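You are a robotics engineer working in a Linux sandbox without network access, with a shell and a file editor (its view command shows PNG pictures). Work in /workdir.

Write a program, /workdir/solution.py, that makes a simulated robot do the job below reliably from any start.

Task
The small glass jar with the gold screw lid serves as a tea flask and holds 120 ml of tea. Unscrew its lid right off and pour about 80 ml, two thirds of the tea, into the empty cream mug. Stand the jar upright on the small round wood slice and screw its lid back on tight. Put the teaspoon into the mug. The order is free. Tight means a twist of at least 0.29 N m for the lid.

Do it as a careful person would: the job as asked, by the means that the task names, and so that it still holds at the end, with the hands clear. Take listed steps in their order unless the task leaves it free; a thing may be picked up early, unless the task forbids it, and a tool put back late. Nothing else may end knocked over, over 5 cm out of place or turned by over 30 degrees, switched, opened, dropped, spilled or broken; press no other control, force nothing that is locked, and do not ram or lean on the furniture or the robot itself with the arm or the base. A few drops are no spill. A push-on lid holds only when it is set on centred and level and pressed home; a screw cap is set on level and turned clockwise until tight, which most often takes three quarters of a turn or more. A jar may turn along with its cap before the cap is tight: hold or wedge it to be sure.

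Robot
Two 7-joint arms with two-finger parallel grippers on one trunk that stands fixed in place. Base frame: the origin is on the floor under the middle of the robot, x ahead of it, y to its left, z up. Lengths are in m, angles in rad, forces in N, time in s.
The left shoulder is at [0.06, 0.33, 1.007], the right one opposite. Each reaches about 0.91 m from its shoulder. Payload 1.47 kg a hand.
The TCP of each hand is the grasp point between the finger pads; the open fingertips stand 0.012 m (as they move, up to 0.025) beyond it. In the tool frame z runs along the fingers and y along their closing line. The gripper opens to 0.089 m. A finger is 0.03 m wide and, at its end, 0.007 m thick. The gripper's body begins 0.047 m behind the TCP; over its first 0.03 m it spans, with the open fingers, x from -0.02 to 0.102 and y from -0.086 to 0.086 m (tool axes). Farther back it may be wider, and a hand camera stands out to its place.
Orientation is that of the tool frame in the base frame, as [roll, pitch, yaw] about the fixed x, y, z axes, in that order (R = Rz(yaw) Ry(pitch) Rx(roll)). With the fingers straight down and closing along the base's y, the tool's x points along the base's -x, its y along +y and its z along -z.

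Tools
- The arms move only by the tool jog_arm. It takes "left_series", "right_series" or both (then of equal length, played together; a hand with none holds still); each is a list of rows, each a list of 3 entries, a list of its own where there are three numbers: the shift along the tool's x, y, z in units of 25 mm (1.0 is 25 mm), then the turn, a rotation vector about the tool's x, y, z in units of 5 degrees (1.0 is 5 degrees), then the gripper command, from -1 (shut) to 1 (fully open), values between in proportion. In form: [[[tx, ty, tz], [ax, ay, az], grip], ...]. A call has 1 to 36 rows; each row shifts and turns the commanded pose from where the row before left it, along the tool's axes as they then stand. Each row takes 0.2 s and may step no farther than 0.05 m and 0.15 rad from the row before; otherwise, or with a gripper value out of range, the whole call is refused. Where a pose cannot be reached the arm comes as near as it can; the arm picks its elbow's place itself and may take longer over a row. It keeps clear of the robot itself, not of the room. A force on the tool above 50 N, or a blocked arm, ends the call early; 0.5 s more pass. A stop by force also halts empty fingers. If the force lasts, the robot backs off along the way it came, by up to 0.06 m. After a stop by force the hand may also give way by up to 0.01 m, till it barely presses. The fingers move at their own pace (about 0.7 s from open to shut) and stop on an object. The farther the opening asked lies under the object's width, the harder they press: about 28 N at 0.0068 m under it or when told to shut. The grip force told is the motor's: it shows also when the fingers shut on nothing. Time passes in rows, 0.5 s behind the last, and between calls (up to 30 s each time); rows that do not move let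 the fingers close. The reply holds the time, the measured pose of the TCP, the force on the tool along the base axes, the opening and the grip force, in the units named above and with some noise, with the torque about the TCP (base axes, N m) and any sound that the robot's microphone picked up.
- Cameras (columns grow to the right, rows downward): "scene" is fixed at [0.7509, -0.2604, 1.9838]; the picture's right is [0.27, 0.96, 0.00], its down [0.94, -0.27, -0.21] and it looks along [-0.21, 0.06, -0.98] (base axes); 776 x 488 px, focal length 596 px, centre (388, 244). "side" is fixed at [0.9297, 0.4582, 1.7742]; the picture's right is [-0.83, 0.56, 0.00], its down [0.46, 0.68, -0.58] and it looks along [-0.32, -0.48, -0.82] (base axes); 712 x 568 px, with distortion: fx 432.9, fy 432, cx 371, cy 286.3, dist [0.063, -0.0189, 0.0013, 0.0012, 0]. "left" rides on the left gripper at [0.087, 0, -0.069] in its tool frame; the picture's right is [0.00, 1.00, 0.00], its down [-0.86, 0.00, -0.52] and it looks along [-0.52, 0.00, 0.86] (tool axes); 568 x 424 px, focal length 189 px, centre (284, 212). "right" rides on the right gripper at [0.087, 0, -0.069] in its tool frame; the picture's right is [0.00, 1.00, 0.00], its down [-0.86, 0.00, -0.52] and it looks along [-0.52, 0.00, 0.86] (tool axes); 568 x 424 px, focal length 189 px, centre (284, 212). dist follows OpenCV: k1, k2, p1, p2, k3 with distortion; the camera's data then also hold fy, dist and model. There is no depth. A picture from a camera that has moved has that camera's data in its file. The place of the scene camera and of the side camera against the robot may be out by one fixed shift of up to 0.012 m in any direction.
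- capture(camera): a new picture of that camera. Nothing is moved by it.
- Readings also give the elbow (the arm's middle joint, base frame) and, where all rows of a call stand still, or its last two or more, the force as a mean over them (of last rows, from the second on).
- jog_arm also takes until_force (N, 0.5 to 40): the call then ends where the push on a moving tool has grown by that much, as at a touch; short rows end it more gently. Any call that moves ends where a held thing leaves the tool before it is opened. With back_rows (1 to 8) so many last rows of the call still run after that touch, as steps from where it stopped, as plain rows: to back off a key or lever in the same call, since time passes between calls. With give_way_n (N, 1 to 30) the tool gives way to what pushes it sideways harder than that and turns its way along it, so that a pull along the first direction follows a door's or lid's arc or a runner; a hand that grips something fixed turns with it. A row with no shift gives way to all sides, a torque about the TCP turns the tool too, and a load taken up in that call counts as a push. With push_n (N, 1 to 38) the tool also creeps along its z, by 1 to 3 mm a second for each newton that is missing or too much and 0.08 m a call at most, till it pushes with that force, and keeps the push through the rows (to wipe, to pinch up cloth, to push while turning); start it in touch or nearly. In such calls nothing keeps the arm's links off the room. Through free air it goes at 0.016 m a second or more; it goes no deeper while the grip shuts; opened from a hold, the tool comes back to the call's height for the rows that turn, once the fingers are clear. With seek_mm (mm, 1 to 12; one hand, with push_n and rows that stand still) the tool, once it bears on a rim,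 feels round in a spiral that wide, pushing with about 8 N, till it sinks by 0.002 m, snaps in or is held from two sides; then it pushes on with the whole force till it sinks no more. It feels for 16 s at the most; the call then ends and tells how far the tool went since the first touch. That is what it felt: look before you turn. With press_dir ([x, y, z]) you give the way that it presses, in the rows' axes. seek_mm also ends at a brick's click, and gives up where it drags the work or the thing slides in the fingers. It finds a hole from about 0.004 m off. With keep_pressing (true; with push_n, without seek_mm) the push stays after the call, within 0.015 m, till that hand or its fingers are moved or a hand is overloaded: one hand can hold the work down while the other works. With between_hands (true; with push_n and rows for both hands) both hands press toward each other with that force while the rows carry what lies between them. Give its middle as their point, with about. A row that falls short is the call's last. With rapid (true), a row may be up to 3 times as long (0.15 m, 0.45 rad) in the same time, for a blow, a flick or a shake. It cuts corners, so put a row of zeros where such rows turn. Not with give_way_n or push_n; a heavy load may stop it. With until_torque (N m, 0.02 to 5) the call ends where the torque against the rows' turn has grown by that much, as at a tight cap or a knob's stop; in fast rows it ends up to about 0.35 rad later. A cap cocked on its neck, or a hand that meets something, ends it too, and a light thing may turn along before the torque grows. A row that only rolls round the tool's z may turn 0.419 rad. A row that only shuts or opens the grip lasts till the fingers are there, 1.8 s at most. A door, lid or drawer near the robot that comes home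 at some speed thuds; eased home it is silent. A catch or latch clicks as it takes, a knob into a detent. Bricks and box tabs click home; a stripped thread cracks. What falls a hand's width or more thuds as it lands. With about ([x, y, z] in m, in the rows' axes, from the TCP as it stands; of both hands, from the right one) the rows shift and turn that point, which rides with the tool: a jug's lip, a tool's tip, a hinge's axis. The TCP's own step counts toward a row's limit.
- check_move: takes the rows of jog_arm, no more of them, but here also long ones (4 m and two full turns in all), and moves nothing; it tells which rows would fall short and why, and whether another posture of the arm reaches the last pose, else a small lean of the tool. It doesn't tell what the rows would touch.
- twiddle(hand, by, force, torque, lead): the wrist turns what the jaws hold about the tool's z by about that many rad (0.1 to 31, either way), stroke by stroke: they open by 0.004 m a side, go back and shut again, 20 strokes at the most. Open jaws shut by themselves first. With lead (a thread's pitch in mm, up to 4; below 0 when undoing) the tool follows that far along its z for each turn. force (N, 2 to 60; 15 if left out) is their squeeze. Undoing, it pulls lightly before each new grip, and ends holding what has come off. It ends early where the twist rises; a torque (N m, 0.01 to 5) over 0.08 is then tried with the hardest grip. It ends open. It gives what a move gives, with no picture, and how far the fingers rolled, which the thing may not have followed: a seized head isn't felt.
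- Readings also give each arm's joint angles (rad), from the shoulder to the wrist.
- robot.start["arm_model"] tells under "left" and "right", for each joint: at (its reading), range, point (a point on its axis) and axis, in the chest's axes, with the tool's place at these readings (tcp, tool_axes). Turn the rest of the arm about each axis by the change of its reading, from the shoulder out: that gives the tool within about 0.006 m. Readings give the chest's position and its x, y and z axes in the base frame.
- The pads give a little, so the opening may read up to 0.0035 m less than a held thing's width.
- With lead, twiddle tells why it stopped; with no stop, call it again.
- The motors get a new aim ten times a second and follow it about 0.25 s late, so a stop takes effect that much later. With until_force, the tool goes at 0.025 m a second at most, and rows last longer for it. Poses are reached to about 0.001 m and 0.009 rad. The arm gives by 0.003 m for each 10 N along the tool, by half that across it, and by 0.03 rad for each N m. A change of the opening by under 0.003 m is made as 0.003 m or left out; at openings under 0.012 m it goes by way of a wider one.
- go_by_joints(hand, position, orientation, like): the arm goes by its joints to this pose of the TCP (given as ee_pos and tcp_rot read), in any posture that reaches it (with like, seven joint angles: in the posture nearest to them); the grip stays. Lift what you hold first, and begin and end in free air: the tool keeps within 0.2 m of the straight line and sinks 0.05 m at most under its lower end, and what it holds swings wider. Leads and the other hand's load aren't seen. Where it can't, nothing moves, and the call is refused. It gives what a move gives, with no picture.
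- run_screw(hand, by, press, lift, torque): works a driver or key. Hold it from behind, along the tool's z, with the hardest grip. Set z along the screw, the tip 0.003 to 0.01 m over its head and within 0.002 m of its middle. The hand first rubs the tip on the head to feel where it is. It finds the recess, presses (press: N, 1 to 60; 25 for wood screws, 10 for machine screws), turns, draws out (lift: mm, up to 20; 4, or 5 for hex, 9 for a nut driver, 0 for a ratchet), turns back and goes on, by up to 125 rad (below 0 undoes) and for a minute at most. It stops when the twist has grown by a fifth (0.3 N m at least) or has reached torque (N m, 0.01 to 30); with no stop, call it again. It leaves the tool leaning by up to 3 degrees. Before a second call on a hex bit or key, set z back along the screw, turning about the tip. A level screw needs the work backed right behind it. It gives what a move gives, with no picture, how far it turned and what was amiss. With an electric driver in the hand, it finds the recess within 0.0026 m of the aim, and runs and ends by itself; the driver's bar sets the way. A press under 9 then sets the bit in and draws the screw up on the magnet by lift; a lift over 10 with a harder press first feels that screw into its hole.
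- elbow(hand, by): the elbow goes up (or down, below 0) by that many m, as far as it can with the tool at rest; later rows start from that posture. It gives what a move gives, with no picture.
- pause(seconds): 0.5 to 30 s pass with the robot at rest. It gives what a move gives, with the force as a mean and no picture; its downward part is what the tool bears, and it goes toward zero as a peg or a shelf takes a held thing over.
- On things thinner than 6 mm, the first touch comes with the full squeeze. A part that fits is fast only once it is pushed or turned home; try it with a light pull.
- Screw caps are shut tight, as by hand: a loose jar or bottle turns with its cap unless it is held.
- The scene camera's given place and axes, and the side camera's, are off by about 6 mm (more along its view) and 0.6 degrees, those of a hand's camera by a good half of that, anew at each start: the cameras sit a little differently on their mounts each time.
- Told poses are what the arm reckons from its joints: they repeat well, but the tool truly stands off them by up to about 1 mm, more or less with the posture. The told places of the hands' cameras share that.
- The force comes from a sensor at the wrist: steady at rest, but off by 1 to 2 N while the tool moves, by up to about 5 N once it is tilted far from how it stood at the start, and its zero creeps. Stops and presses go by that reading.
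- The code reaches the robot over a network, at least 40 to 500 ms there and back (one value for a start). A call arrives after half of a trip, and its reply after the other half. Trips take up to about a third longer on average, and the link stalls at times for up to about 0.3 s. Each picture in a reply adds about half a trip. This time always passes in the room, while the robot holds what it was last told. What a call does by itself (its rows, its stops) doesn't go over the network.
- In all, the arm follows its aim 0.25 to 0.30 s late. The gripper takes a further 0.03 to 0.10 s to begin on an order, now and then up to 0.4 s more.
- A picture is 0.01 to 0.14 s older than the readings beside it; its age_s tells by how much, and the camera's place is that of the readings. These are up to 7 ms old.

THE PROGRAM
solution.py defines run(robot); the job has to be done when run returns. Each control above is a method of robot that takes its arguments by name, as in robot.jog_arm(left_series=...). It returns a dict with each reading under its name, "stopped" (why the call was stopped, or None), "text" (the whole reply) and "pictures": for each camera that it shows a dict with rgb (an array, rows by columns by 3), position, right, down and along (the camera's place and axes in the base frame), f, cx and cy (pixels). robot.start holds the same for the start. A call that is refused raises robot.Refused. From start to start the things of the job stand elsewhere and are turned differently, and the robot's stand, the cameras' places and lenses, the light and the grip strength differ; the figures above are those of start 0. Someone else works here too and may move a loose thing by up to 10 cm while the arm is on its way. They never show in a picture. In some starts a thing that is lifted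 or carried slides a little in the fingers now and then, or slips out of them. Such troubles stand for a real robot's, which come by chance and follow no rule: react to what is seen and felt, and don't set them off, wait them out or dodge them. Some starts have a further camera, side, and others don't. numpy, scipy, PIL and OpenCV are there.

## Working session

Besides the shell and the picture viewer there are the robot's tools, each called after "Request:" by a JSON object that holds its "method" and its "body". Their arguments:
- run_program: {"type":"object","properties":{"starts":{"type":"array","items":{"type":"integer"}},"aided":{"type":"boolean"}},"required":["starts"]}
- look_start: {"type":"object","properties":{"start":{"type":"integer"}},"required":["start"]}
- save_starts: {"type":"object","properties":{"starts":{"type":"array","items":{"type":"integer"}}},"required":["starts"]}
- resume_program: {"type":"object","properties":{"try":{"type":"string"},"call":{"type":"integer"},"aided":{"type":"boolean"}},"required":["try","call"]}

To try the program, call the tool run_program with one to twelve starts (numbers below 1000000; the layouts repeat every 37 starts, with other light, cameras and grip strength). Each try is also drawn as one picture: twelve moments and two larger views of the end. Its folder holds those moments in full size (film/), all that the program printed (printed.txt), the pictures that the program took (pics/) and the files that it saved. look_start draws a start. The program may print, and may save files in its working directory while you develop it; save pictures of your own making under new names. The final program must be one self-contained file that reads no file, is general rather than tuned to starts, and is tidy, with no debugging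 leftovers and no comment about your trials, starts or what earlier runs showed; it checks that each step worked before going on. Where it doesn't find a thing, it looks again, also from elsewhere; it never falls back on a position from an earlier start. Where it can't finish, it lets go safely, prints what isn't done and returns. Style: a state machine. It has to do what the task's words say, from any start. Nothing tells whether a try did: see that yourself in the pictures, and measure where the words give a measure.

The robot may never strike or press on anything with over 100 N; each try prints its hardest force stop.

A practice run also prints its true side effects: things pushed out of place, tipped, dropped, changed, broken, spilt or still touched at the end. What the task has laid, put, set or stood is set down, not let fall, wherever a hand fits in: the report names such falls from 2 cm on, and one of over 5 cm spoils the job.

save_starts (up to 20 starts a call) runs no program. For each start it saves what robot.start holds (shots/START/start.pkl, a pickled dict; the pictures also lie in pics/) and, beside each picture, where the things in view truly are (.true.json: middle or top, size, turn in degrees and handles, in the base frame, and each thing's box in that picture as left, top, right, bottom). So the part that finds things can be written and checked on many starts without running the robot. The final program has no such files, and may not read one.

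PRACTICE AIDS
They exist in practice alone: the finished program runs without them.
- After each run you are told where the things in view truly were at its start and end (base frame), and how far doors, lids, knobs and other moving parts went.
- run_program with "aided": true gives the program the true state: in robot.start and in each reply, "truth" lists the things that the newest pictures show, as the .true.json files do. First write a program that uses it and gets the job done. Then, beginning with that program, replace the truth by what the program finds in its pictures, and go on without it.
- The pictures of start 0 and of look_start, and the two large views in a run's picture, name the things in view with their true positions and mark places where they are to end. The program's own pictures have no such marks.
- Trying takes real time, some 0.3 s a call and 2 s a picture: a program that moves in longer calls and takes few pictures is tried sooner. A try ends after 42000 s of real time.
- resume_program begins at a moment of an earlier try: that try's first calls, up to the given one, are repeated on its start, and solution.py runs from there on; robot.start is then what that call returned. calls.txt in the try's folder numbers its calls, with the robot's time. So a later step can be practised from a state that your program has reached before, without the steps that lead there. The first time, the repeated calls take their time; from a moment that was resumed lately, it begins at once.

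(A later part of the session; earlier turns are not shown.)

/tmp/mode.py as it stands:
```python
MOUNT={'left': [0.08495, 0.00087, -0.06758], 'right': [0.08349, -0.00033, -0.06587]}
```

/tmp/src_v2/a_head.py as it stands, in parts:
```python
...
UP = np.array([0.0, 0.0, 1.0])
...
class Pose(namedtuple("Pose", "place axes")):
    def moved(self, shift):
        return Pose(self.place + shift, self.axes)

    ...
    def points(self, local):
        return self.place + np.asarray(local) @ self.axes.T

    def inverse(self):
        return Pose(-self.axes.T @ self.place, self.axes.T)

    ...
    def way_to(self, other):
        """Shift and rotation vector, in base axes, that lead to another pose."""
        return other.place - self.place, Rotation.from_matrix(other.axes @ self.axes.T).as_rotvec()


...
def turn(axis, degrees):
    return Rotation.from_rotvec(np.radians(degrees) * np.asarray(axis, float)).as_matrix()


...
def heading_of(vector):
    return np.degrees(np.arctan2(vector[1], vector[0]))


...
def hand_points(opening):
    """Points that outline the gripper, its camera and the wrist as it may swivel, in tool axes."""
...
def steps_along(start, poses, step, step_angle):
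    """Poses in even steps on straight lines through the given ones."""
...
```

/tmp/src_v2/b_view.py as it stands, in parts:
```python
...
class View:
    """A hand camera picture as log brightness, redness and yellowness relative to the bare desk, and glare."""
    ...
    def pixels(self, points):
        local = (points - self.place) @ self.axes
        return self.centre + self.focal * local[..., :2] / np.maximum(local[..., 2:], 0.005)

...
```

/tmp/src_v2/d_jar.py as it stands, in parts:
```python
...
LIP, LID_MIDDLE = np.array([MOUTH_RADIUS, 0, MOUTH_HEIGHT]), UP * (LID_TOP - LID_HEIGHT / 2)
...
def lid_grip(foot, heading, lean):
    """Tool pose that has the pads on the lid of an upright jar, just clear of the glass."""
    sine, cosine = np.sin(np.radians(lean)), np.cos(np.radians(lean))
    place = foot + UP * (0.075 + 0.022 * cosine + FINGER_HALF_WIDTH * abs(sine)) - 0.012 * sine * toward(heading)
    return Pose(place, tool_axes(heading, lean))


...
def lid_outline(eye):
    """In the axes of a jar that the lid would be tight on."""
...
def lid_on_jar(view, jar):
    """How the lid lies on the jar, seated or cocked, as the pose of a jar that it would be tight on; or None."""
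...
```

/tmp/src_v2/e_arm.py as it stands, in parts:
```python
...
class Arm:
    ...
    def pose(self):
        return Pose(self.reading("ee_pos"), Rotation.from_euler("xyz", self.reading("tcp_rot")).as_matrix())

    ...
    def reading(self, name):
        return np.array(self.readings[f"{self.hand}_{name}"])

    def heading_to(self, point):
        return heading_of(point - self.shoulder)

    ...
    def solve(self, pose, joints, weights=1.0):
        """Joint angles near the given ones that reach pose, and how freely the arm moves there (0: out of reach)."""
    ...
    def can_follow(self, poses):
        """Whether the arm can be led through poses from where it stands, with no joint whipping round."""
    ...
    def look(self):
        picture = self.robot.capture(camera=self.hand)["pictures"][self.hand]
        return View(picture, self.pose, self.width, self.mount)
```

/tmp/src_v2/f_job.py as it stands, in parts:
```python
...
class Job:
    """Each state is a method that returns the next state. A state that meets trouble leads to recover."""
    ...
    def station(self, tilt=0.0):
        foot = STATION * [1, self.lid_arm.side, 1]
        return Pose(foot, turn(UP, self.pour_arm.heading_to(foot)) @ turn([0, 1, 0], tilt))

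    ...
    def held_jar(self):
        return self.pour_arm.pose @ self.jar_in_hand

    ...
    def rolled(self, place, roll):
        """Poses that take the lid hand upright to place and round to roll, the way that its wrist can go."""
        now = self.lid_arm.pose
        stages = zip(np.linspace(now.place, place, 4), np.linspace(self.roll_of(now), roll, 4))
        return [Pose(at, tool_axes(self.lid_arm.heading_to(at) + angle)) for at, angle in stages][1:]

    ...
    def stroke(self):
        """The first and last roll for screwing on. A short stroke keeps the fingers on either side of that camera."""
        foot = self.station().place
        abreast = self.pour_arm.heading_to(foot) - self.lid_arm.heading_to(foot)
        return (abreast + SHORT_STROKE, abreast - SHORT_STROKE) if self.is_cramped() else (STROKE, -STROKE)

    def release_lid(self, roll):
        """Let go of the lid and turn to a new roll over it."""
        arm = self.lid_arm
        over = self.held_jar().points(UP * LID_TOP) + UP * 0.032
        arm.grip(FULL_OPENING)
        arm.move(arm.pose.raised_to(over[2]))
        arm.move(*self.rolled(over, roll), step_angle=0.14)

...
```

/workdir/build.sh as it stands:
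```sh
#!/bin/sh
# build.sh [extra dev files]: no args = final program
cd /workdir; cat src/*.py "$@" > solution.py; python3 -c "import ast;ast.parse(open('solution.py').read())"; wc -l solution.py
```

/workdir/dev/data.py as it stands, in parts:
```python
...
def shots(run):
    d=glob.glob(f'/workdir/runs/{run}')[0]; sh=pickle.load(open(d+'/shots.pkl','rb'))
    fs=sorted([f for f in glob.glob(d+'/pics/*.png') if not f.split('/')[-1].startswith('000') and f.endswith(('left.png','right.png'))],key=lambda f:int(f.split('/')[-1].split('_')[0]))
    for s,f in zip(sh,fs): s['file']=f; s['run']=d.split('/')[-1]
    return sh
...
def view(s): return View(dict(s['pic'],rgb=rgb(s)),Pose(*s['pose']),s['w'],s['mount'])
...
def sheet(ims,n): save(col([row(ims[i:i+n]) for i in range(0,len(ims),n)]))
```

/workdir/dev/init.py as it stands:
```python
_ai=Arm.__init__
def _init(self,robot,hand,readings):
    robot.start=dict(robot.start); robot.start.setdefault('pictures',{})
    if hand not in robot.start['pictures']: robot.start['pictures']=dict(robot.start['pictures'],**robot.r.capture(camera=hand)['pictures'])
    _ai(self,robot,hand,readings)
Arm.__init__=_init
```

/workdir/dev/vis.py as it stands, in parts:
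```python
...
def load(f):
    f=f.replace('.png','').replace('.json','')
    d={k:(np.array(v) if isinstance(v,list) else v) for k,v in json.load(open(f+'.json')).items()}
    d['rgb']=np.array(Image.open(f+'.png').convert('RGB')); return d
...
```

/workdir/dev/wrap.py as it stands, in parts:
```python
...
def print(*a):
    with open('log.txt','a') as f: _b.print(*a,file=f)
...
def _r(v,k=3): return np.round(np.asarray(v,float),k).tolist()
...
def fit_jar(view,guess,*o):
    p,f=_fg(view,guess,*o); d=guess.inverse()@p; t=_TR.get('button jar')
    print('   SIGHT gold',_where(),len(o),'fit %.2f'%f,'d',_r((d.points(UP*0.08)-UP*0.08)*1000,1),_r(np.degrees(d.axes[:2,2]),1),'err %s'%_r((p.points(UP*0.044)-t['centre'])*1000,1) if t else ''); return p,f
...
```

View /tmp/m.png

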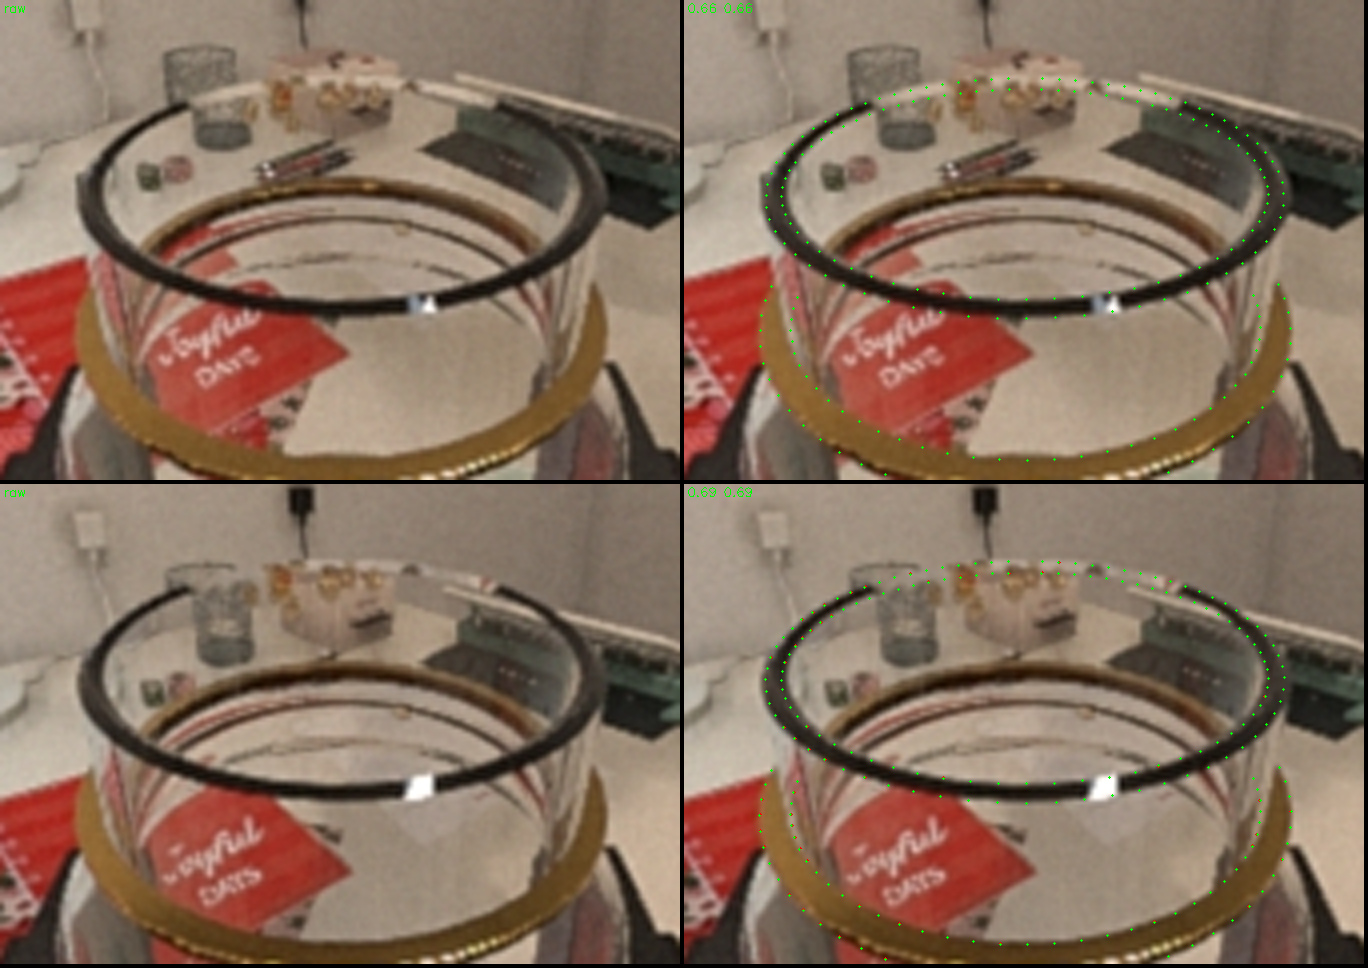

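```bash
cd /workdir && ./build.sh dev/wrap.py && cat dev/sh.sh && cat runs/036_start2866/printed.txt | head -30; ls runs/036_start2866 runs/036_start2866/film
```

```text
1661 solution.py
#!/bin/sh
# sh.sh RUN FROMREGEX N
awk "/$2/{f=1} f" /workdir/runs/$1/log.txt | grep -v 'gold tighten' | sed -E 's/ q \[[^]]*\]//; s/ teaspoon.*//; s/\[[0-9]+\] [0-9.]+ //; s/STOP stopped in (row [0-9]+).*/STOP \1/; s/, /,/g; s/button //; s/ jog//; s/until_//; s/0\./\./g' | cut -c1-170 | head -$3
The mug holds about 81 ml of the jar's 120 ml.
Trouble in tighten: the right hand fell short
Trouble in tighten: the right hand fell short
Trouble in tighten: the right hand fell short
Trouble in tighten: the right hand fell short
Trouble in tighten: the right hand fell short
Trouble in tighten: the right hand fell short
Trouble in tighten: the right hand fell short
Trouble in tighten: the right hand fell short
Trouble in pass_jar_on: the jar has moved
Not done: screwing the lid back on tight; standing the jar on the wood slice.
runs/036_start2866:
calls.txt
film
film.png
pics
printed.txt
solution.py

runs/036_start2866/film:
00_0s.png
01_18s.png
02_36s.png
03_59s.png
04_79s.png
05_108s.png
06_146s.png
07_176s.png
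08_211s.png
09_261s.png
10_307s.png
11_349s.png
```

Request:
{"method": "run_program", "body": {"starts": [2866], "aided": true}}

```text
start 2866: the program ran to its end; ended at 367 s after 188 calls; force stops 0; side effects: none; picture: runs/039_start2866/film.png
truly, at the start (base frame, m): button jar middle [0.765, 0.052, 0.794], turned -96.0 degrees; mug middle [0.745, 0.315, 0.797], turned -37.0 degrees; birch slice middle [0.798, 0.2, 0.754], turned -100.0 degrees; teaspoon middle [0.636, 0.428, 0.757], turned -98.0 degrees
truly, at the end (base frame, m): button jar middle [0.796, 0.2, 0.802], turned -46.0 degrees; mug middle [0.745, 0.315, 0.797], turned -37.0 degrees; birch slice middle [0.798, 0.2, 0.754], turned -100.0 degrees; teaspoon middle [0.749, 0.327, 0.819], turned 179.0 degrees; bead dish middle [0.705, -0.363, 0.77], turned -90.0 degrees; lid middle [0.796, 0.2, 0.842], turned 179.0 degrees; plywood plaque middle [0.83, 0.61, 0.752], turned -87.0 degrees
truly, parts that move: planner front cover turns from -2 (shut) to 190 (open) degrees: 184.8 at the start, 184.8 to 184.8 on the way, 184.8 at the end; planner back cover turns from 0 (shut) to 190 (open) degrees: 184.8 at the start, 184.8 to 184.8 on the way, 184.8 at the end
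```

```bash
cd /workdir && grep -E "Trouble|The |Not done" runs/039_start2866/log.txt; dev/sh.sh 039_start2866 hand_over 95
```

```text
The mug holds about 81 ml of the jar's 123 ml.
The lid is on by 265 degrees, with a twist of 0.53 N m.
The job is done.
33 hand_over r 12  [.6557,-.205,1.0876] [3.133,-.531,1.096] F [.0,.1,-2.4] T [-.05,.0,.01] w .0571 27.9 
34 hand_over r 1  [.6572,-.2055,1.0855] [-3.133,-.524,1.086] F [-.3,.0,-2.6] T [-.01,-.06,-.01] w .0571 27.9 
35 hand_over go_ l 0  [.5703,-.1214,.9755] [-3.137,-1.181,-.726] F [.3,-.2,-.9] T [-.07,-.08,.0] w .0888 .1 
36 hand_over l 7  [.6264,-.1698,.9568] [.044,-1.459,2.371] F [.3,-.1,-.8] T [-.1,-.11,-.01] w .0888 .1 
37 LOOK hand_over left jar [.659,-.201,1.028] t1 y-62.0 lid [.66,-.201,1.068] t1 y-62.0
   SIGHT gold hand_over 2 fit .49 d [2.2,1.6,-.4] [-4.6,.2] err [5.8,-1.3,.7]
38 hand_over r 3  [.6562,-.2063,1.0352] [-3.142,-.519,1.091] F [-.3,-.2,-2.0] T [-.04,-.04,.01] w .0571 27.6 
39 hand_over l 4  [.6602,-.201,.9555] [.024,-1.466,2.393] F [.3,-.1,-.8] T [-.08,-.1,.0] w .0888 .1 
40 hand_over l 1  [.6605,-.1992,.9568] [-.057,-1.464,2.473] F [.3,-.1,-.8] T [-.09,-.1,.01] w .0888 .0 
41 hand_over l 1  [.6595,-.1996,.956] [-.051,-1.467,2.464] F [.4,-.1,-1.8] T [-.09,-.08,-.01] w .0663 28.2 
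42 unscrew r 1  [.6563,-.2065,1.0349] [-3.142,-.52,1.091] F [-.1,-.2,.3] T [-.02,-.02,.02] w .0604 .0 
43 unscrew r 1  [.6564,-.2065,1.0349] [-3.142,-.52,1.091] F [-.1,-.3,.3] T [.0,-.03,.03] w .0644 .1 
44 unscrew r 1  [.6564,-.2065,1.0348] [-3.142,-.52,1.091] F [-.2,-.2,.2] T [-.01,-.04,.01] w .0888 .1 
45 unscrew r 1  [.6566,-.2065,1.0535] [3.14,-.518,1.091] F [-.3,-.1,-.2] T [.0,-.06,.0] w .0888 .1 
46 unscrew r 28  [.66,-.1991,1.0527] [-3.141,.0,-2.494] F [-.2,-.2,-.1] T [.02,-.03,-.01] w .0888 .0 
47 LOOK unscrew left jar [.659,-.201,.98] t0 y-62.0 lid [.659,-.201,1.02] t0 y-62.0
   SIGHT gold unscrew 2 fit .67 d [.3,.1,3.4] [.5,.1] err [1.0,1.1,-2.2]
48 unscrew l 1  [.6597,-.1994,.9536] [-.03,-1.457,2.443] F [.3,.0,-3.0] T [-.05,-.07,-.02] w .0663 27.5 
49 unscrew l 1  [.6597,-.1994,.9518] [-.032,-1.459,2.445] F [.3,-.1,-3.5] T [-.09,-.12,-.01] w .0663 27.7 
50 unscrew r 1  [.6609,-.2001,1.0485] [3.141,.0,-2.491] F [-.2,-.2,.0] T [.04,-.03,-.01] w .0888 .2 
51 unscrew r 5 {'force': 6} [.6597,-.199,1.0286] [3.141,-.007,-2.49] F [.0,-.3,.5] T [.06,.0,-.02] w .0888 .0 
52 unscrew r 1  [.6604,-.2003,1.0278] [-3.142,-.002,-2.49] F [-.1,-.5,-.4] T [.06,-.01,.0] w .0888 .1 
53 unscrew r 1  [.6604,-.1999,1.028] [-3.142,.003,-2.49] F [-.4,-.7,.5] T [.07,-.08,.0] w .0568 28.1 
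54 unscrew r 36  [.6607,-.2016,1.0314] [-3.134,-.002,2.503] F [-.4,-3.0,.1] T [-.02,-.07,.01] w .0568 27.8 
55 unscrew r 3  [.661,-.2009,1.032] [-3.138,-.005,2.922] F [-.2,-2.8,-.1] T [.0,-.02,.0] w .0568 27.6 
56 unscrew r 11 {'force': 7} [.6605,-.1995,1.0613] [-3.14,-.007,2.918] F [-.4,-.2,-.1] T [.04,-.06,.0] w .0568 27.6 
57 LOOK unscrew left jar [.659,-.202,.975] t0 y-61.0 lid [.659,-.199,1.048] t1 y-112.0
   SIGHT gold unscrew 2 fit .71 d [-.2,-.0,1.1] [.3,.1] err [.6,2.3,-.7]
   SIGHT gold unscrew 2 fit .71 d [17.7,-.1,-1.8] [18.0,.0] err [.5,2.3,-.7]
   SIGHT gold unscrew 2 fit .27 d [-15.2,-.0,-5.0] [-6.1,.3] err [-3.5,5.6,-4.0]
58 approach_mug r 10  [.6599,-.44,1.0605] [-3.14,-.004,2.525] F [.1,.1,-.1] T [.01,.0,.0] w .0568 27.8 
59 approach_mug l 6  [.64,-.1828,.9679] [-3.114,-1.253,-.751] F [.2,-.2,-3.3] T [-.05,-.08,.02] w .0663 27.9 
60 approach_mug l 31  [.5782,.3284,.8931] [3.136,-.955,-.014] F [.2,.2,-2.9] T [-.01,-.03,.0] w .0653 24.6 
61 LOOK approach_mug left jar [.593,.326,.91] t42 y-23.0 lid [.658,-.439,1.048] t1 y-135.0
   SIGHT gold approach_mug 2 fit .65 d [.1,-.2,-.1] [-.1,-.3] err [.1,2.3,-.3]
   SIGHT gold approach_mug 2 fit .27 d [15.1,-.4,4.8] [5.6,-.0] err [6.8,1.9,3.5]
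   SIGHT gold approach_mug 2 fit .40 d [-13.1,1.9,-4.8] [-.3,-.8] err [-6.0,4.8,3.2]
   SIGHT approach_mug mug fit .85 [.728,.33] err [-1.8,3.6]
62 pour l 8  [.6713,.3309,.8887] [-3.136,-.829,-.007] F [.1,.1,-2.8] T [-.01,-.02,.01] w .0653 24.2 
63 pour l 1  [.6709,.3293,.8899] [3.135,-.833,-.007] F [.2,-.1,-3.1] T [.01,-.04,.01] w .0653 24.8 
64 LOOK pour left jar [.687,.328,.903] t46 y-23.0 lid [.658,-.439,1.048] t1 y-135.0
   SIGHT gold pour 2 fit .73 d [-1.0,-.3,-1.6] [-2.8,-.4] err [.0,1.3,-.0]
   SIGHT gold pour 2 fit .74 d [16.4,-.3,-4.0] [15.0,-.5] err [-.1,1.3,.0]
   SIGHT gold pour 2 fit .51 d [-21.0,-.3,-8.4] [5.6,-.1] err [-12.7,1.2,15.0]
   SIGHT pour mug fit .28 [.899,.315] err [168.8,-11.7]
65 pour l 27  [.6709,.3297,.8915] [3.131,-.737,.004] F [-.2,.0,-2.2] T [.01,-.06,.02] w .0653 24.5 
66 pour l 5  [.581,.3312,.8867] [3.136,-.627,.005] F [.0,-.1,-2.2] T [.03,-.03,.02] w .0653 24.7 
67 LOOK pour left jar [.6,.33,.896] t58 y-28.0 lid [.658,-.439,1.048] t1 y-135.0
   SIGHT gold pour 2 fit .65 d [.4,.0,-.0] [-.0,-.0] err [-.4,1.5,-.1]
   SIGHT gold pour 2 fit .30 d [15.2,-.2,4.1] [6.6,.2] err [6.8,1.2,1.7]
   SIGHT gold pour 2 fit .31 d [-12.3,.1,-6.6] [-6.5,.0] err [-6.7,1.5,.6]
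   SIGHT pour mug fit .74 [.729,.329] err [-1.1,2.3]
The mug holds about 81 ml of the jar's 123 ml.
68 set_lid_on l 8  [.5983,.3311,.913] [3.133,-1.204,.005] F [.1,.0,-2.4] T [.01,-.07,.03] w .0653 24.6 
69 set_lid_on l 28  [.6656,-.2053,.9529] [3.119,-1.201,-.703] F [.1,.1,-2.8] T [-.09,-.1,-.01] w .0653 24.9 
70 set_lid_on l 6  [.6578,-.1991,.9543] [.069,-1.497,2.337] F [-.1,.1,-3.0] T [-.03,-.05,.01] w .0653 24.6 
71 LOOK set_lid_on left jar [.657,-.201,.97] t4 y-57.0 lid [.658,-.439,1.048] t1 y-135.0
   SIGHT gold set_lid_on 2 fit .67 d [-4.3,-.1,-5.8] [-3.4,.0] err [.8,2.2,-.7]
   SIGHT gold set_lid_on 2 fit .60 d [11.6,-.2,-7.2] [13.9,-.1] err [1.0,1.9,-.4]
   SIGHT gold set_lid_on 2 fit .37 d [-1.3,.0,-18.0] [-4.1,.3] err [-2.4,5.0,-11.3]
72 set_lid_on l 1  [.6597,-.1995,.9576] [.871,-1.566,1.548] F [.3,.2,-2.7] T [-.08,-.11,-.04] w .0653 24.4 
73 set_lid_on l 1  [.6589,-.1999,.9597] [.489,-1.557,1.92] F [.2,-.1,-2.6] T [-.08,-.12,.0] w .0653 24.7 
74 set_lid_on r 25  [.6579,-.1984,1.0625] [-3.141,.0,-.028] F [-.2,-.1,-.3] T [.01,-.03,.0] w .0568 27.3 
75 set_lid_on r 1  [.6582,-.1984,1.0524] [-3.141,-.002,-.026] F [-.3,.0,.1] T [.0,-.05,.0] w .0568 26.9 
76 set_lid_on r 18 {'force': 4} [.6587,-.1982,1.0389] [3.138,-.003,-.026] F [-.1,-.2,1.0] T [-.02,-.03,.01] w .0568 28.0 STOP row 10
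77 set_lid_on r 3 {'push_n': 6,'seek_mm': 6} [.6572,-.2018,1.0272] [3.138,-.002,-.094] F [-.1,.2,2.0] T [-.03,-.04,.0] w .0568 26.6 STOP row 3
78 tighten r 1  [.6571,-.2019,1.0256] [3.138,.0,-.094] F [-.3,-.1,-.1] T [.02,-.04,.0] w .0597 .0 
79 tighten r 1  [.6571,-.2019,1.0256] [3.138,.0,-.094] F [-.3,.0,-.1] T [.0,-.05,.0] w .0637 .0 
80 tighten r 1  [.6572,-.2019,1.0255] [3.138,.0,-.094] F [-.3,-.1,-.1] T [.02,-.03,.0] w .0888 .0 
81 tighten r 1  [.657,-.2021,1.0492] [3.138,.0,-.094] F [-.3,.1,.0] T [-.01,-.05,.0] w .0888 .1 
82 tighten r 3  [.6601,-.2,1.0501] [3.138,-.002,-.028] F [-.4,.1,-.3] T [.0,-.06,.0] w .0888 .0 
83 LOOK tighten left jar [.659,-.202,.97] t1 y-57.0 lid [.659,-.202,1.013] t1 y73.0
84 tighten r 1  [.6622,-.2014,1.0462] [-3.128,.01,-.029] F [-.2,.3,.3] T [-.03,-.02,.0] w .0888 .0 
85 tighten r 5 {'force': 6} [.6614,-.202,1.0254] [-3.131,.0,-.028] F [.1,.1,-.2] T [-.01,.01,.0] w .0888 .0 
86 tighten r 1  [.6612,-.202,1.0266] [-3.131,.0,-.028] F [-.1,.2,.0] T [-.02,-.02,.0] w .0888 .1 
87 tighten r 1  [.6612,-.2019,1.0267] [-3.133,.002,-.03] F [-1.1,.0,.3] T [-.1,-.01,-.01] w .0571 28.0 
88 tighten r 20 {'push_n': 5,'torque': .15} [.6618,-.2022,1.0249] [-3.133,.007,-1.424] F [-3.3,-2.3,4.9] T [-.07,.01,.03] w .0571 28.0 
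89 tighten r 11 {'force': 7} [.6613,-.203,1.0361] [-3.137,.002,-1.428] F [.4,-2.0,.9] T [-.05,-.02,.01] w .0571 27.5 STOP row 9
90 renew_grip l 1  [.6608,-.1989,.9637] [1.225,-1.552,1.185] F [.1,-.2,-.9] T [-.08,-.11,.02] w .0686 .1 
91 renew_grip l 1  [.661,-.1988,.9633] [1.253,-1.552,1.158] F [.2,-.2,-.9] T [-.08,-.12,.02] w .0729 .2 
92 renew_grip l 1  [.661,-.1988,.9633] [1.249,-1.551,1.161] F [.2,-.1,-1.0] T [-.09,-.13,.0] w .0888 .1 
93 renew_grip r 1  [.66,-.1998,1.0296] [-3.14,.0,-1.423] F [.0,.0,-2.1] T [.0,.0,-.01] w .0571 27.2 
94 renew_grip l 1  [.66,-.2005,.9579] [-.011,-1.47,2.428] F [.2,-.4,-.1] T [-.03,-.07,.03] w .0888 .1 
95 renew_grip l 1  [.6597,-.1991,.9548] [-.004,-1.468,2.421] F [.2,.0,-.8] T [-.06,-.1,.0] w .0888 .2 
96 renew_grip l 1  [.6604,-.199,.9537] [.037,-1.459,2.382] F [.3,2.5,-.8] T [-.15,-.11,.01] w .0657 27.2 
97 tighten r 1  [.6595,-.2003,1.0294] [3.141,-.004,-1.422] F [-.2,-.1,-.1] T [.02,-.03,.0] w .0601 .1 
98 tighten r 1  [.6596,-.2004,1.0294] [3.141,-.004,-1.422] F [-.1,.0,-.1] T [.0,-.01,.0] w .064 .1 
99 tighten r 1  [.6596,-.2004,1.0294] [3.141,-.004,-1.422] F [-.1,.0,-.1] T [.0,-.02,.0] w .0888 .0 
100 tighten r 1  [.6599,-.2003,1.0539] [-3.14,-.004,-1.422] F [-.1,.0,.1] T [-.01,-.02,.0] w .0888 .1 
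101 tighten r 33  [.6601,-.2008,1.0539] [3.138,.0,2.918] F [.1,-.4,.0] T [.05,.01,.0] w .0888 .0 
102 LOOK tighten left jar [.659,-.201,.973] t1 y-57.0 lid [.66,-.2,1.016] t1 y-7.0
103 tighten r 1  [.6612,-.1986,1.0482] [3.14,-.002,2.92] F [-.2,.0,.1] T [.0,-.03,-.01] w .0888 .0 
104 tighten r 4 {'force': 6} [.6622,-.1992,1.0289] [3.138,-.002,2.92] F [.0,-.1,-.1] T [.01,.0,.0] w .0888 .1 
105 tighten r 1  [.6626,-.1998,1.0298] [-3.14,-.002,2.918] F [-1.9,-2.0,.4] T [-.02,.03,.0] w .0571 28.1 
106 tighten r 36 {'push_n': 5,'torque': .15} [.6616,-.2007,1.0208] [-3.14,-.002,.407] F [-5.2,-4.2,2.1] T [-.02,.07,.06] w .0571 27.9 
```

```bash
cd /workdir && python3 - <<'EOF'
import pickle,numpy as np
sh=pickle.load(open('runs/039_start2866/shots.pkl','rb'))
s=[s for s in sh if s['state']=='tighten'][0]
m={h:[x for x in sh if x['hand']==h][-1]['mount'].round(5).tolist() for h in('left','right')}
open('/tmp/mode.py','w').write('MOUNT=%r\nJIH=%r\n'%(m,[a.tolist() for a in s['jih']]))
print(m)
EOF
cat > dev/x8.py <<'EOF'
def _hook(job):
    def go():
        L,R=job.arms; job.lid_arm,job.pour_arm=R,L
        for a,l in((L,'glass'),(R,'lid')): a.asked_opening=0; a.load=l; a.mount=np.array(MOUNT[a.hand])
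        print('START',job.robot.start['text'][:900])
        job.jar_in_hand=Pose(*map(np.array,JIH)); job.goal='close'
        L.look(); R.look()
        job.release_lid(job.stroke()[0])
        lid=lid_on_jar(L.look(),job.held_jar())
        heading, joints = heading_of((lid.inverse() @ R.pose).axes[:, 0]), R.reading("joint angles")
        print('lid axis',_r(lid.axes[:,2]))
        for lean in (0,12,-12,24,-24):
            g=lid@lid_grip(UP*0.002,heading,lean); up=g.moved(0.02*lid.axes[:,2])
            path=[R.pose,*steps_along(R.pose,[up,g],0.01,0.12)]
            rows=[np.array(a.way_to(b)) @ a.axes for a, b in zip(path, path[1:])]
            rep=job.robot.r.check_move(right_series=[[(s/0.025).tolist(),(np.degrees(w)/5).tolist(),1.0] for s,w in rows])
            print(lean,'z',_r(g.axes[:,2]),'free %.3f %.3f'%(R.solve(up,joints)[1],R.solve(g,joints)[1]),R.can_follow([up,g]),len(rows),[k for k in rep if not k.startswith(('left','right'))],rep['stopped'],rep['text'][:500])
    job.run=go
EOF
./build.sh dev/wrap.py dev/init.py dev/x8.py /tmp/mode.py
```

```text
{'left': [0.08486, 0.00106, -0.06739], 'right': [0.08359, -0.00014, -0.06596]}
1687 solution.py
```

Request:
{"method": "resume_program", "body": {"try": "036_start2866", "call": 76, "aided": true}}

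```text
start 2866: the program ran to its end; ended at 178 s after 15 calls; force stops 0; side effects: button jar is still touched; picture: runs/040_start2866/film.png
truly, at the start (base frame, m): button jar middle [0.765, 0.052, 0.794], turned -96.0 degrees; mug middle [0.745, 0.315, 0.797], turned -37.0 degrees; birch slice middle [0.798, 0.2, 0.754], turned -100.0 degrees; teaspoon middle [0.636, 0.428, 0.757], turned -98.0 degrees
truly, at the end (base frame, m): button jar middle [0.66, -0.202, 0.972], turned -57.0 degrees; mug middle [0.745, 0.315, 0.797], turned -37.0 degrees; birch slice middle [0.798, 0.2, 0.754], turned -100.0 degrees; teaspoon middle [0.636, 0.428, 0.757], turned -98.0 degrees; lid middle [0.659, -0.202, 1.015], turned 97.0 degrees; bead dish middle [0.705, -0.363, 0.77], turned -90.0 degrees; floral sheet middle [0.998, -0.316, 0.751], its own corners [[0.854, -0.308, 0.75], [0.951, -0.46, 0.75], [1.149, -0.333, 0.75], [1.052, -0.181, 0.755]], 100% lying open; planner back cover middle [1.033, -0.168, 0.755], turned to 184.8 degrees (shut 0.0, open 190.0); disc planner middle [1.031, -0.069, 0.766], turned -89.0 degrees
truly, parts that move: planner back cover turns from 0 (shut) to 190 (open) degrees: 184.8 at the start, 184.8 to 184.8 on the way, 184.8 at the end
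```

```bash
cd /workdir && ./build.sh && r=$(ls runs | tail -1) && echo $r && grep -v 'SIGHT gold' runs/$r/log.txt | sed -E 's/ q \[[^]]*\]//; s/ teaspoon.*//' | cut -c1-700
```

```text
1599 solution.py
040_start2866
START time_s: 166.8
left_ee_pos: [0.6576, -0.1977, 0.9606]
left_tcp_rot: [-3.011, -1.552, -0.859]
left_contact_force: [1.2, -0.8, -8.3]
left_mean force: [0.7, 0.44, -8.39]
left_wrist_torque: [-0.04, -0.09, 0.05]
left_grip_width: 0.0653
left_grasp_force: 24.6
left_joint angles: [0.82, 1.037, -0.171, 1.454, 0.003, -0.894, 0.143]
left_elbow: [0.2559, 0.132, 1.111]
right_ee_pos: [0.6617, -0.2035, 1.0347]
right_tcp_rot: [3.141, -0.004, -0.054]
right_contact_force: [-1.4, 0.6, 5.6]
right_mean force: [-0.76, -0.53, 5.7]
right_wrist_torque: [0.02, 0.05, 0.0]
right_grip_width: 0.0568
right_grasp_force: 26.9
right_joint angles: [0.162, 0.515, 0.068, 1.15, -0.035, 1.475, 0.279]
right_elbow: [0.2471, -0.2961, 1.236]
right joints allow a turn about the tool's z of: [2.967, -3.491]
the right tool went since the first touch: [0.0017, -0.0054, -0.0015]
chest position: [-0.0001, -0.0001, 1.0071]
chest axes: [[
1 LOOK ? left button jar [0.66, -0.202, 0.971] t1 y-57.0 lid [0.663, -0.203, 1.023] t0 y75.0
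2 LOOK ? right button jar [0.66, -0.202, 0.971] t1 y-57.0 lid [0.663, -0.203, 1.023] t0 y75.0
3 [67] 169.6 release_lid jog r 1  [0.6624, -0.2039, 1.0305] [3.141, -0.004, -0.054] F [-0.2, 0.2, -0.1] T [0.0, -0.03, -0.01] w 0.0601 0.2 
4 [69] 171.1 release_lid jog r 1  [0.6625, -0.2039, 1.0306] [3.141, -0.004, -0.054] F [-0.2, 0.0, 0.0] T [0.0, -0.02, 0.0] w 0.064 0.0 
5 [70] 172.5 release_lid jog r 1  [0.6625, -0.2039, 1.0305] [3.141, -0.004, -0.054] F [-0.2, 0.0, 0.0] T [0.0, -0.03, 0.0] w 0.0888 0.1 
6 [72] 173.6 release_lid jog r 1  [0.6614, -0.2039, 1.0549] [3.141, -0.006, -0.054] F [-0.2, 0.0, -0.2] T [-0.01, -0.04, 0.0] w 0.0888 0.1 
7 [74] 174.9 release_lid jog r 3  [0.6596, -0.1996, 1.0544] [-3.141, 0.005, -0.025] F [-0.1, -0.1, 0.0] T [0.02, -0.01, 0.0] w 0.0888 0.0 
8 LOOK ? left button jar [0.66, -0.202, 0.972] t0 y-57.0 lid [0.659, -0.202, 1.015] t0 y97.0
lid axis [0.015, -0.023, 1.0]
0 z [-0.015, 0.023, -1.0] free 0.060 0.067 True 3 ['stopped', 'text', 'every row is in reach', 'truth', 'pictures'] None every row is in reach
12 z [0.193, 0.017, -0.981] free 0.090 0.094 True 4 ['stopped', 'text', 'every row is in reach', 'truth', 'pictures'] None every row is in reach
-12 z [-0.223, 0.027, -0.974] free 0.000 0.000 False 4 ['stopped', 'text', 'truth', 'pictures'] None right hand would fall short: row 2 (row 2: the arm is stretched; short by 0.002 m and 0.087 rad; no clear posture reaches the last pose from here; it does with the tool turned by [0.0, -0.262, 0.0] rad about the base axes)
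24 z [0.392, 0.011, -0.92] free 0.108 0.111 True 6 ['stopped', 'text', 'every row is in reach', 'truth', 'pictures'] None every row is in reach
-24 z [-0.421, 0.031, -0.907] free 0.000 0.000 False 6 ['stopped', 'text', 'truth', 'pictures'] None right hand would fall short: row 2, 3, 4 (row 2: the arm is stretched; short by 0.002 m and 0.07 rad; no clear posture reaches the last pose from here; it does with the tool turned by [0.332, -0.367, -0.157] rad about the base axes)
```

```bash
cd /workdir && cat > /tmp/j2.py <<'EOF'
exec(open('/workdir/dev/data.py').read()); exec(open('/tmp/mode.py').read())
import json,types
st=pickle.load(open('/workdir/shots/2866/start.pkl','rb'))
job=Job(types.SimpleNamespace(start=st)); L,R=job.arms; job.lid_arm,job.pour_arm=R,L
p0=st['pictures']['left']; cam=L.pose.inverse()@Pose(np.array(p0['position']),np.column_stack([p0['right'],p0['down'],p0['along']]))
s=pickle.load(open('/workdir/runs/040_start2866/shots.pkl','rb'))[-1]; R.readings.update(s['readings'])
ims=[]
for n in(102,108,114,119,141,148):
    f=f'/workdir/runs/036_start2866/pics/{n}_left'; p=json.load(open(f+'.json')); p['rgb']=np.array(Image.open(f+'.png').convert('RGB'))
    tool=Pose(np.array(p['position']),np.column_stack([p['right'],p['down'],p['along']]))@cam.inverse()
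    v=View(p,tool,0.065,np.array(MOUNT['left'])); jar=tool@Pose(*map(np.array,JIH))
    lid=lid_on_jar(v,jar)
    heading, joints = heading_of((lid.inverse() @ R.pose).axes[:, 0]), R.reading("joint angles")
    print(n,lid.axes[:,2],(lid.points(LID_MIDDLE)-jar.points(LID_MIDDLE))*1000,[round(R.solve(lid@lid_grip(UP*0.022,heading,l),joints)[1],3) for l in(0,12,-12,24,-24)])
    im=p['rgb'].copy()
    for q in v.pixels(lid.points(lid_outline(lid.inverse().points(v.place))[0])): cv2.circle(im,tuple(q.round().astype(int).tolist()),0,(0,255,0),-1)
    ims.append(im[:260,130:440])
sheet(ims,3)
EOF
python3 /tmp/j2.py; for d in runs/0[23]*; do [ -f $d/log.txt ] && grep -B1 "seek_mm" $d/log.txt | grep -v '^--' | sed -E 's/.*\} (\[[^]]*\]).*/\1/' | paste - - | sed "s#^#$(basename $d) #"; done; grep -l "set_lid_on jog" runs/0[23]*/log.txt | wc -l
```

```text
102 [0.471 0.17  0.866] [16.026  2.275 -0.484] [0.0, 0.0, 0.0, 0.0, 0.0]
108 [0.474 0.167 0.865] [16.092  2.238 -0.661] [0.0, 0.0, 0.0, 0.0, 0.0]
114 [0.459 0.174 0.872] [16.178  2.538 -0.238] [0.0, 0.0, 0.0, 0.0, 0.0]
119 [0.449 0.181 0.875] [16.194  2.742  0.129] [0.0, 0.0, 0.0, 0.0, 0.0]
141 [0.461 0.179 0.869] [16.528  2.694 -0.253] [0.0, 0.0, 0.0, 0.0, 0.0]
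148 [0.466 0.183 0.866] [16.485  2.691 -0.203] [0.0, 0.0, 0.0, 0.0, 0.0]
020_start10 [0.6815, -0.1814, 1.0345]	[0.6809, -0.1804, 1.0249]
020_start19 [0.6812, -0.1811, 1.0359]	[0.6825, -0.1815, 1.026]
023_start30 [0.6826, -0.181, 1.0364]	[0.6807, -0.1806, 1.027]
024_start33 [0.6817, -0.1797, 1.0378]	[0.6812, -0.1783, 1.0271]
025_start19 [0.6773, -0.1867, 1.0417]	[0.6816, -0.1754, 1.0346]
025_start19 [0.6801, -0.1794, 1.0377]	[0.6835, -0.176, 1.0361]
025_start19 [0.6803, -0.1806, 1.0377]	[0.6842, -0.1834, 1.0358]
025_start19 [0.6803, -0.1804, 1.0382]	[0.6826, -0.1775, 1.0371]
025_start19 [0.6801, -0.1801, 1.0383]	[0.6834, -0.1766, 1.0365]
025_start19 [0.6798, -0.1804, 1.0364]	[0.6752, -0.1777, 1.0348]
025_start33 [0.6804, -0.1793, 1.0405]	[0.6811, -0.1773, 1.0309]
025_start74 [0.6812, -0.1808, 1.0365]	[0.6811, -0.1839, 1.0275]
030_start13 [0.6789, -0.1795, 1.0368]	[0.6814, -0.1801, 1.0264]
030_start13 [0.68, -0.1795, 1.0453]	[0.6762, -0.1789, 1.0402]
030_start13 [0.6802, -0.1794, 1.044]	[0.679, -0.1786, 1.0334]
030_start19 [0.6806, -0.1807, 1.0383]	[0.6825, -0.1851, 1.0374]
030_start19 [0.6798, -0.1798, 1.0357]	[0.6823, -0.1835, 1.0333]
030_start19 [0.6804, -0.1793, 1.0381]	[0.6823, -0.1834, 1.0358]
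030_start19 [0.6803, -0.1793, 1.037]	[0.6755, -0.1813, 1.0343]
030_start19 [0.6791, -0.1794, 1.0374]	[0.6829, -0.1765, 1.0359]
030_start19 [0.6809, -0.1795, 1.0379]	[0.6819, -0.1841, 1.0362]
030_start25 [0.6796, 0.1796, 1.0488]	[0.6773, 0.1742, 1.0408]
030_start25 [0.6804, 0.1788, 1.0425]	[0.6796, 0.1793, 1.0302]
030_start25 [0.6801, 0.18, 1.0387]	[0.6818, 0.1824, 1.0304]
030_start3 [0.6824, 0.1812, 1.0366]	[0.6836, 0.1813, 1.0258]
030_start3 [0.6816, 0.1814, 1.0406]	[0.6799, 0.1777, 1.0351]
030_start3 [0.6805, 0.1798, 1.0413]	[0.6772, 0.1797, 1.0305]
030_start3 [0.6803, 0.1793, 1.0384]	[0.6817, 0.1799, 1.0273]
030_start5 [0.6808, 0.1798, 1.035]	[0.684, 0.1789, 1.0333]
031_start13 [0.6614, -0.2005, 1.0365]	[0.6606, -0.1978, 1.0343]
031_start13 [0.6606, -0.2001, 1.0459]	[0.662, -0.197, 1.027]
031_start13 [0.6602, -0.1999, 1.0386]	[0.664, -0.1993, 1.0284]
031_start19 [0.6594, -0.199, 1.0364]	[0.6625, -0.1992, 1.0313]
031_start19 [0.6562, -0.1999, 1.0423]	[0.6588, -0.1999, 1.0367]
031_start25 [0.661, 0.2004, 1.037]	[0.6621, 0.2019, 1.0263]
034_start13 [0.6603, -0.1994, 1.034]	[0.6629, -0.2014, 1.0223]
034_start19 [0.6608, -0.1997, 1.0425]	[0.6557, -0.2012, 1.0375]
034_start25 [0.6616, 0.1999, 1.0401]	[0.659, 0.1968, 1.0308]
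034_start25 [0.6608, 0.1987, 1.0305]	[0.661, 0.1958, 1.0295]
039_start2866 [0.6587, -0.1982, 1.0389]	[0.6572, -0.2018, 1.0272]
51
```

View /tmp/m.png

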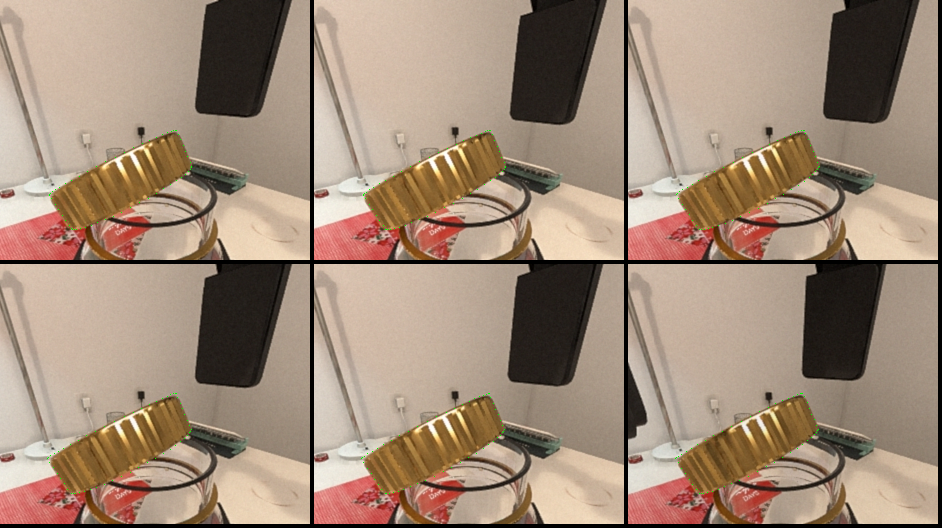

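```bash
cd /workdir && cat > /tmp/j3.py <<'EOF'
exec(open('/workdir/dev/data.py').read())
sh=shots('038_start2866')
files=sorted(glob.glob('/workdir/runs/038_start2866/pics/*.png'))[2:]
for s,f in zip(sh,files): s['file']=f
for s in sh:
    if s['hand']!='left' or s['n']<5: continue
    v=view(s); g=Pose(*s['pose'])@Pose(*s['jih']); T=s['truth']
    jar,f=fit_jar(v,g,collar_outline,mouth_outline)
    tcp=np.array(s['readings']['right_ee_pos'])
    print('jar %.2f'%f,(jar.points(UP*0.044)-T['button jar']['centre'])*1000)
    for pitch,sh_ in((0,0),(12,0),(-12,0),(24,0),(-24,0),(0,0.006),(0,-0.006)):
        ax=g.axes@turn([0,1,0],pitch); guess=Pose(tcp-UP*0.016+sh_-ax@LID_MIDDLE,ax)
        lid,f=fit_jar(v,guess,lid_outline)
        print('  lid',pitch,sh_,'%.2f'%f,(lid.points(LID_MIDDLE)-T['lid']['centre'])*1000,np.degrees(lid.axes[:2,2]))
EOF
python3 /tmp/j3.py
cat > dev/x8.py <<'EOF'
def _hook(job):
    def go():
        from scipy.spatial import KDTree
        L,R=job.arms; job.lid_arm,job.pour_arm=R,L
        for a,l in((L,'glass'),(R,'lid')): a.asked_opening=0; a.load=l; a.mount=np.array(MOUNT[a.hand])
        job.jar_in_hand=Pose(*map(np.array,JIH)); foot=job.station().place
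        other=KDTree(L.pose.points(hand_points(L.width)))
        for roll,lean in ((-53,12),(-53,24),(-53,36),(-53,50),(-13,24),(-13,36),(37,0),(127,-12),(127,-24),(155,-24)):
            g=lid_grip(foot+UP*0.004,R.heading_to(foot)+roll,lean); up=g.moved(0.025*UP)
            path=[R.pose,*job.rolled(up.place,roll),up,g]
            rows=[np.array(a.way_to(b)) @ a.axes for a, b in zip(path, path[1:])]
            rep=job.robot.r.check_move(right_series=[[(s/0.025).tolist(),(np.degrees(w)/5).tolist(),-1.0] for s,w in rows])
            print(roll,lean,'room %.3f'%other.query(g.points(hand_points(0.058)))[0].min(),R.can_follow(path[1:]),rep['text'][:200])
    job.run=go
EOF
./build.sh dev/wrap.py dev/init.py dev/x8.py /tmp/mode.py
```

```text
jar 0.69 [ 0.693  2.174 -0.858]
  lid 0 0 0.58 [2.288 1.812 0.522] [-8.13   6.067]
  lid 12 0 0.56 [ 1.545  1.985 -0.178] [ 0.519 -0.79 ]
  lid -12 0 0.63 [2.485 1.412 1.526] [-10.033   7.36 ]
  lid 24 0 0.56 [ 1.471  2.098 -0.124] [ 0.794 -1.081]
  lid -24 0 0.61 [2.113 1.416 2.296] [-11.033   9.001]
  lid 0 0.006 0.62 [ 5.43  -5.291 -0.554] [-0.929  1.159]
  lid 0 -0.006 0.63 [ 1.814  1.97  -0.315] [-6.386  5.192]
jar 0.67 [ 0.689  3.131 -0.756]
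  lid 0 0 0.72 [ 2.518  1.579 -2.047] [ 0.704 -0.258]
  lid 12 0 0.70 [ 2.234  1.752 -2.326] [ 1.189 -0.866]
  lid -12 0 0.69 [ 2.559  1.197 -1.577] [-0.118  0.058]
  lid 24 0 0.33 [ 0.487  2.54  -5.668] [ 6.24  -3.909]
  lid -24 0 0.42 [1.207 2.068 1.12 ] [-19.623  16.103]
  lid 0 0.006 0.74 [ 2.544  1.619 -2.145] [ 0.949 -0.31 ]
  lid 0 -0.006 0.62 [ 1.513  1.97  -2.666] [ 1.074 -0.479]
1683 solution.py
```

Request:
{"method": "resume_program", "body": {"try": "036_start2866", "call": 76}}

```text
start 2866: the program ran to its end; ended at 170 s after 12 calls; force stops 0; side effects: button jar is still touched; button jar/cap is still touched; picture: runs/041_start2866/film.png
truly, at the start (base frame, m): button jar middle [0.765, 0.052, 0.794], turned -96.0 degrees; mug middle [0.745, 0.315, 0.797], turned -37.0 degrees; birch slice middle [0.798, 0.2, 0.754], turned -100.0 degrees; teaspoon middle [0.636, 0.428, 0.757], turned -98.0 degrees
truly, at the end (base frame, m): button jar middle [0.66, -0.202, 0.971], turned -57.0 degrees; mug middle [0.745, 0.315, 0.797], turned -37.0 degrees; birch slice middle [0.798, 0.2, 0.754], turned -100.0 degrees; teaspoon middle [0.636, 0.428, 0.757], turned -98.0 degrees; lid middle [0.663, -0.203, 1.023], turned 75.0 degrees; bead dish middle [0.705, -0.363, 0.77], turned -90.0 degrees; floral sheet middle [0.998, -0.316, 0.751], its own corners [[0.854, -0.308, 0.75], [0.951, -0.46, 0.75], [1.149, -0.333, 0.75], [1.052, -0.181, 0.755]], 100% lying open; planner back cover middle [1.033, -0.168, 0.755], turned to 184.8 degrees (shut 0.0, open 190.0); disc planner middle [1.031, -0.069, 0.766], turned -89.0 degrees
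truly, parts that move: planner back cover turns from 0 (shut) to 190 (open) degrees: 184.8 at the start, 184.8 to 184.8 on the way, 184.8 at the end
```

```bash
cd /workdir && ./build.sh && r=$(ls runs | tail -1) && echo $r && cat runs/$r/log.txt | cut -c1-300
```

```text
1599 solution.py
041_start2866
-53 12 room 0.013 True every row is in reach
-53 24 room 0.005 True every row is in reach
-53 36 room 0.011 True every row is in reach
-53 50 room 0.008 True every row is in reach
-13 24 room 0.005 True every row is in reach
-13 36 room 0.002 True every row is in reach
37 0 room 0.004 True every row is in reach
127 -12 room 0.006 True every row is in reach
127 -24 room 0.005 True every row is in reach
155 -24 room 0.003 True every row is in reach
```

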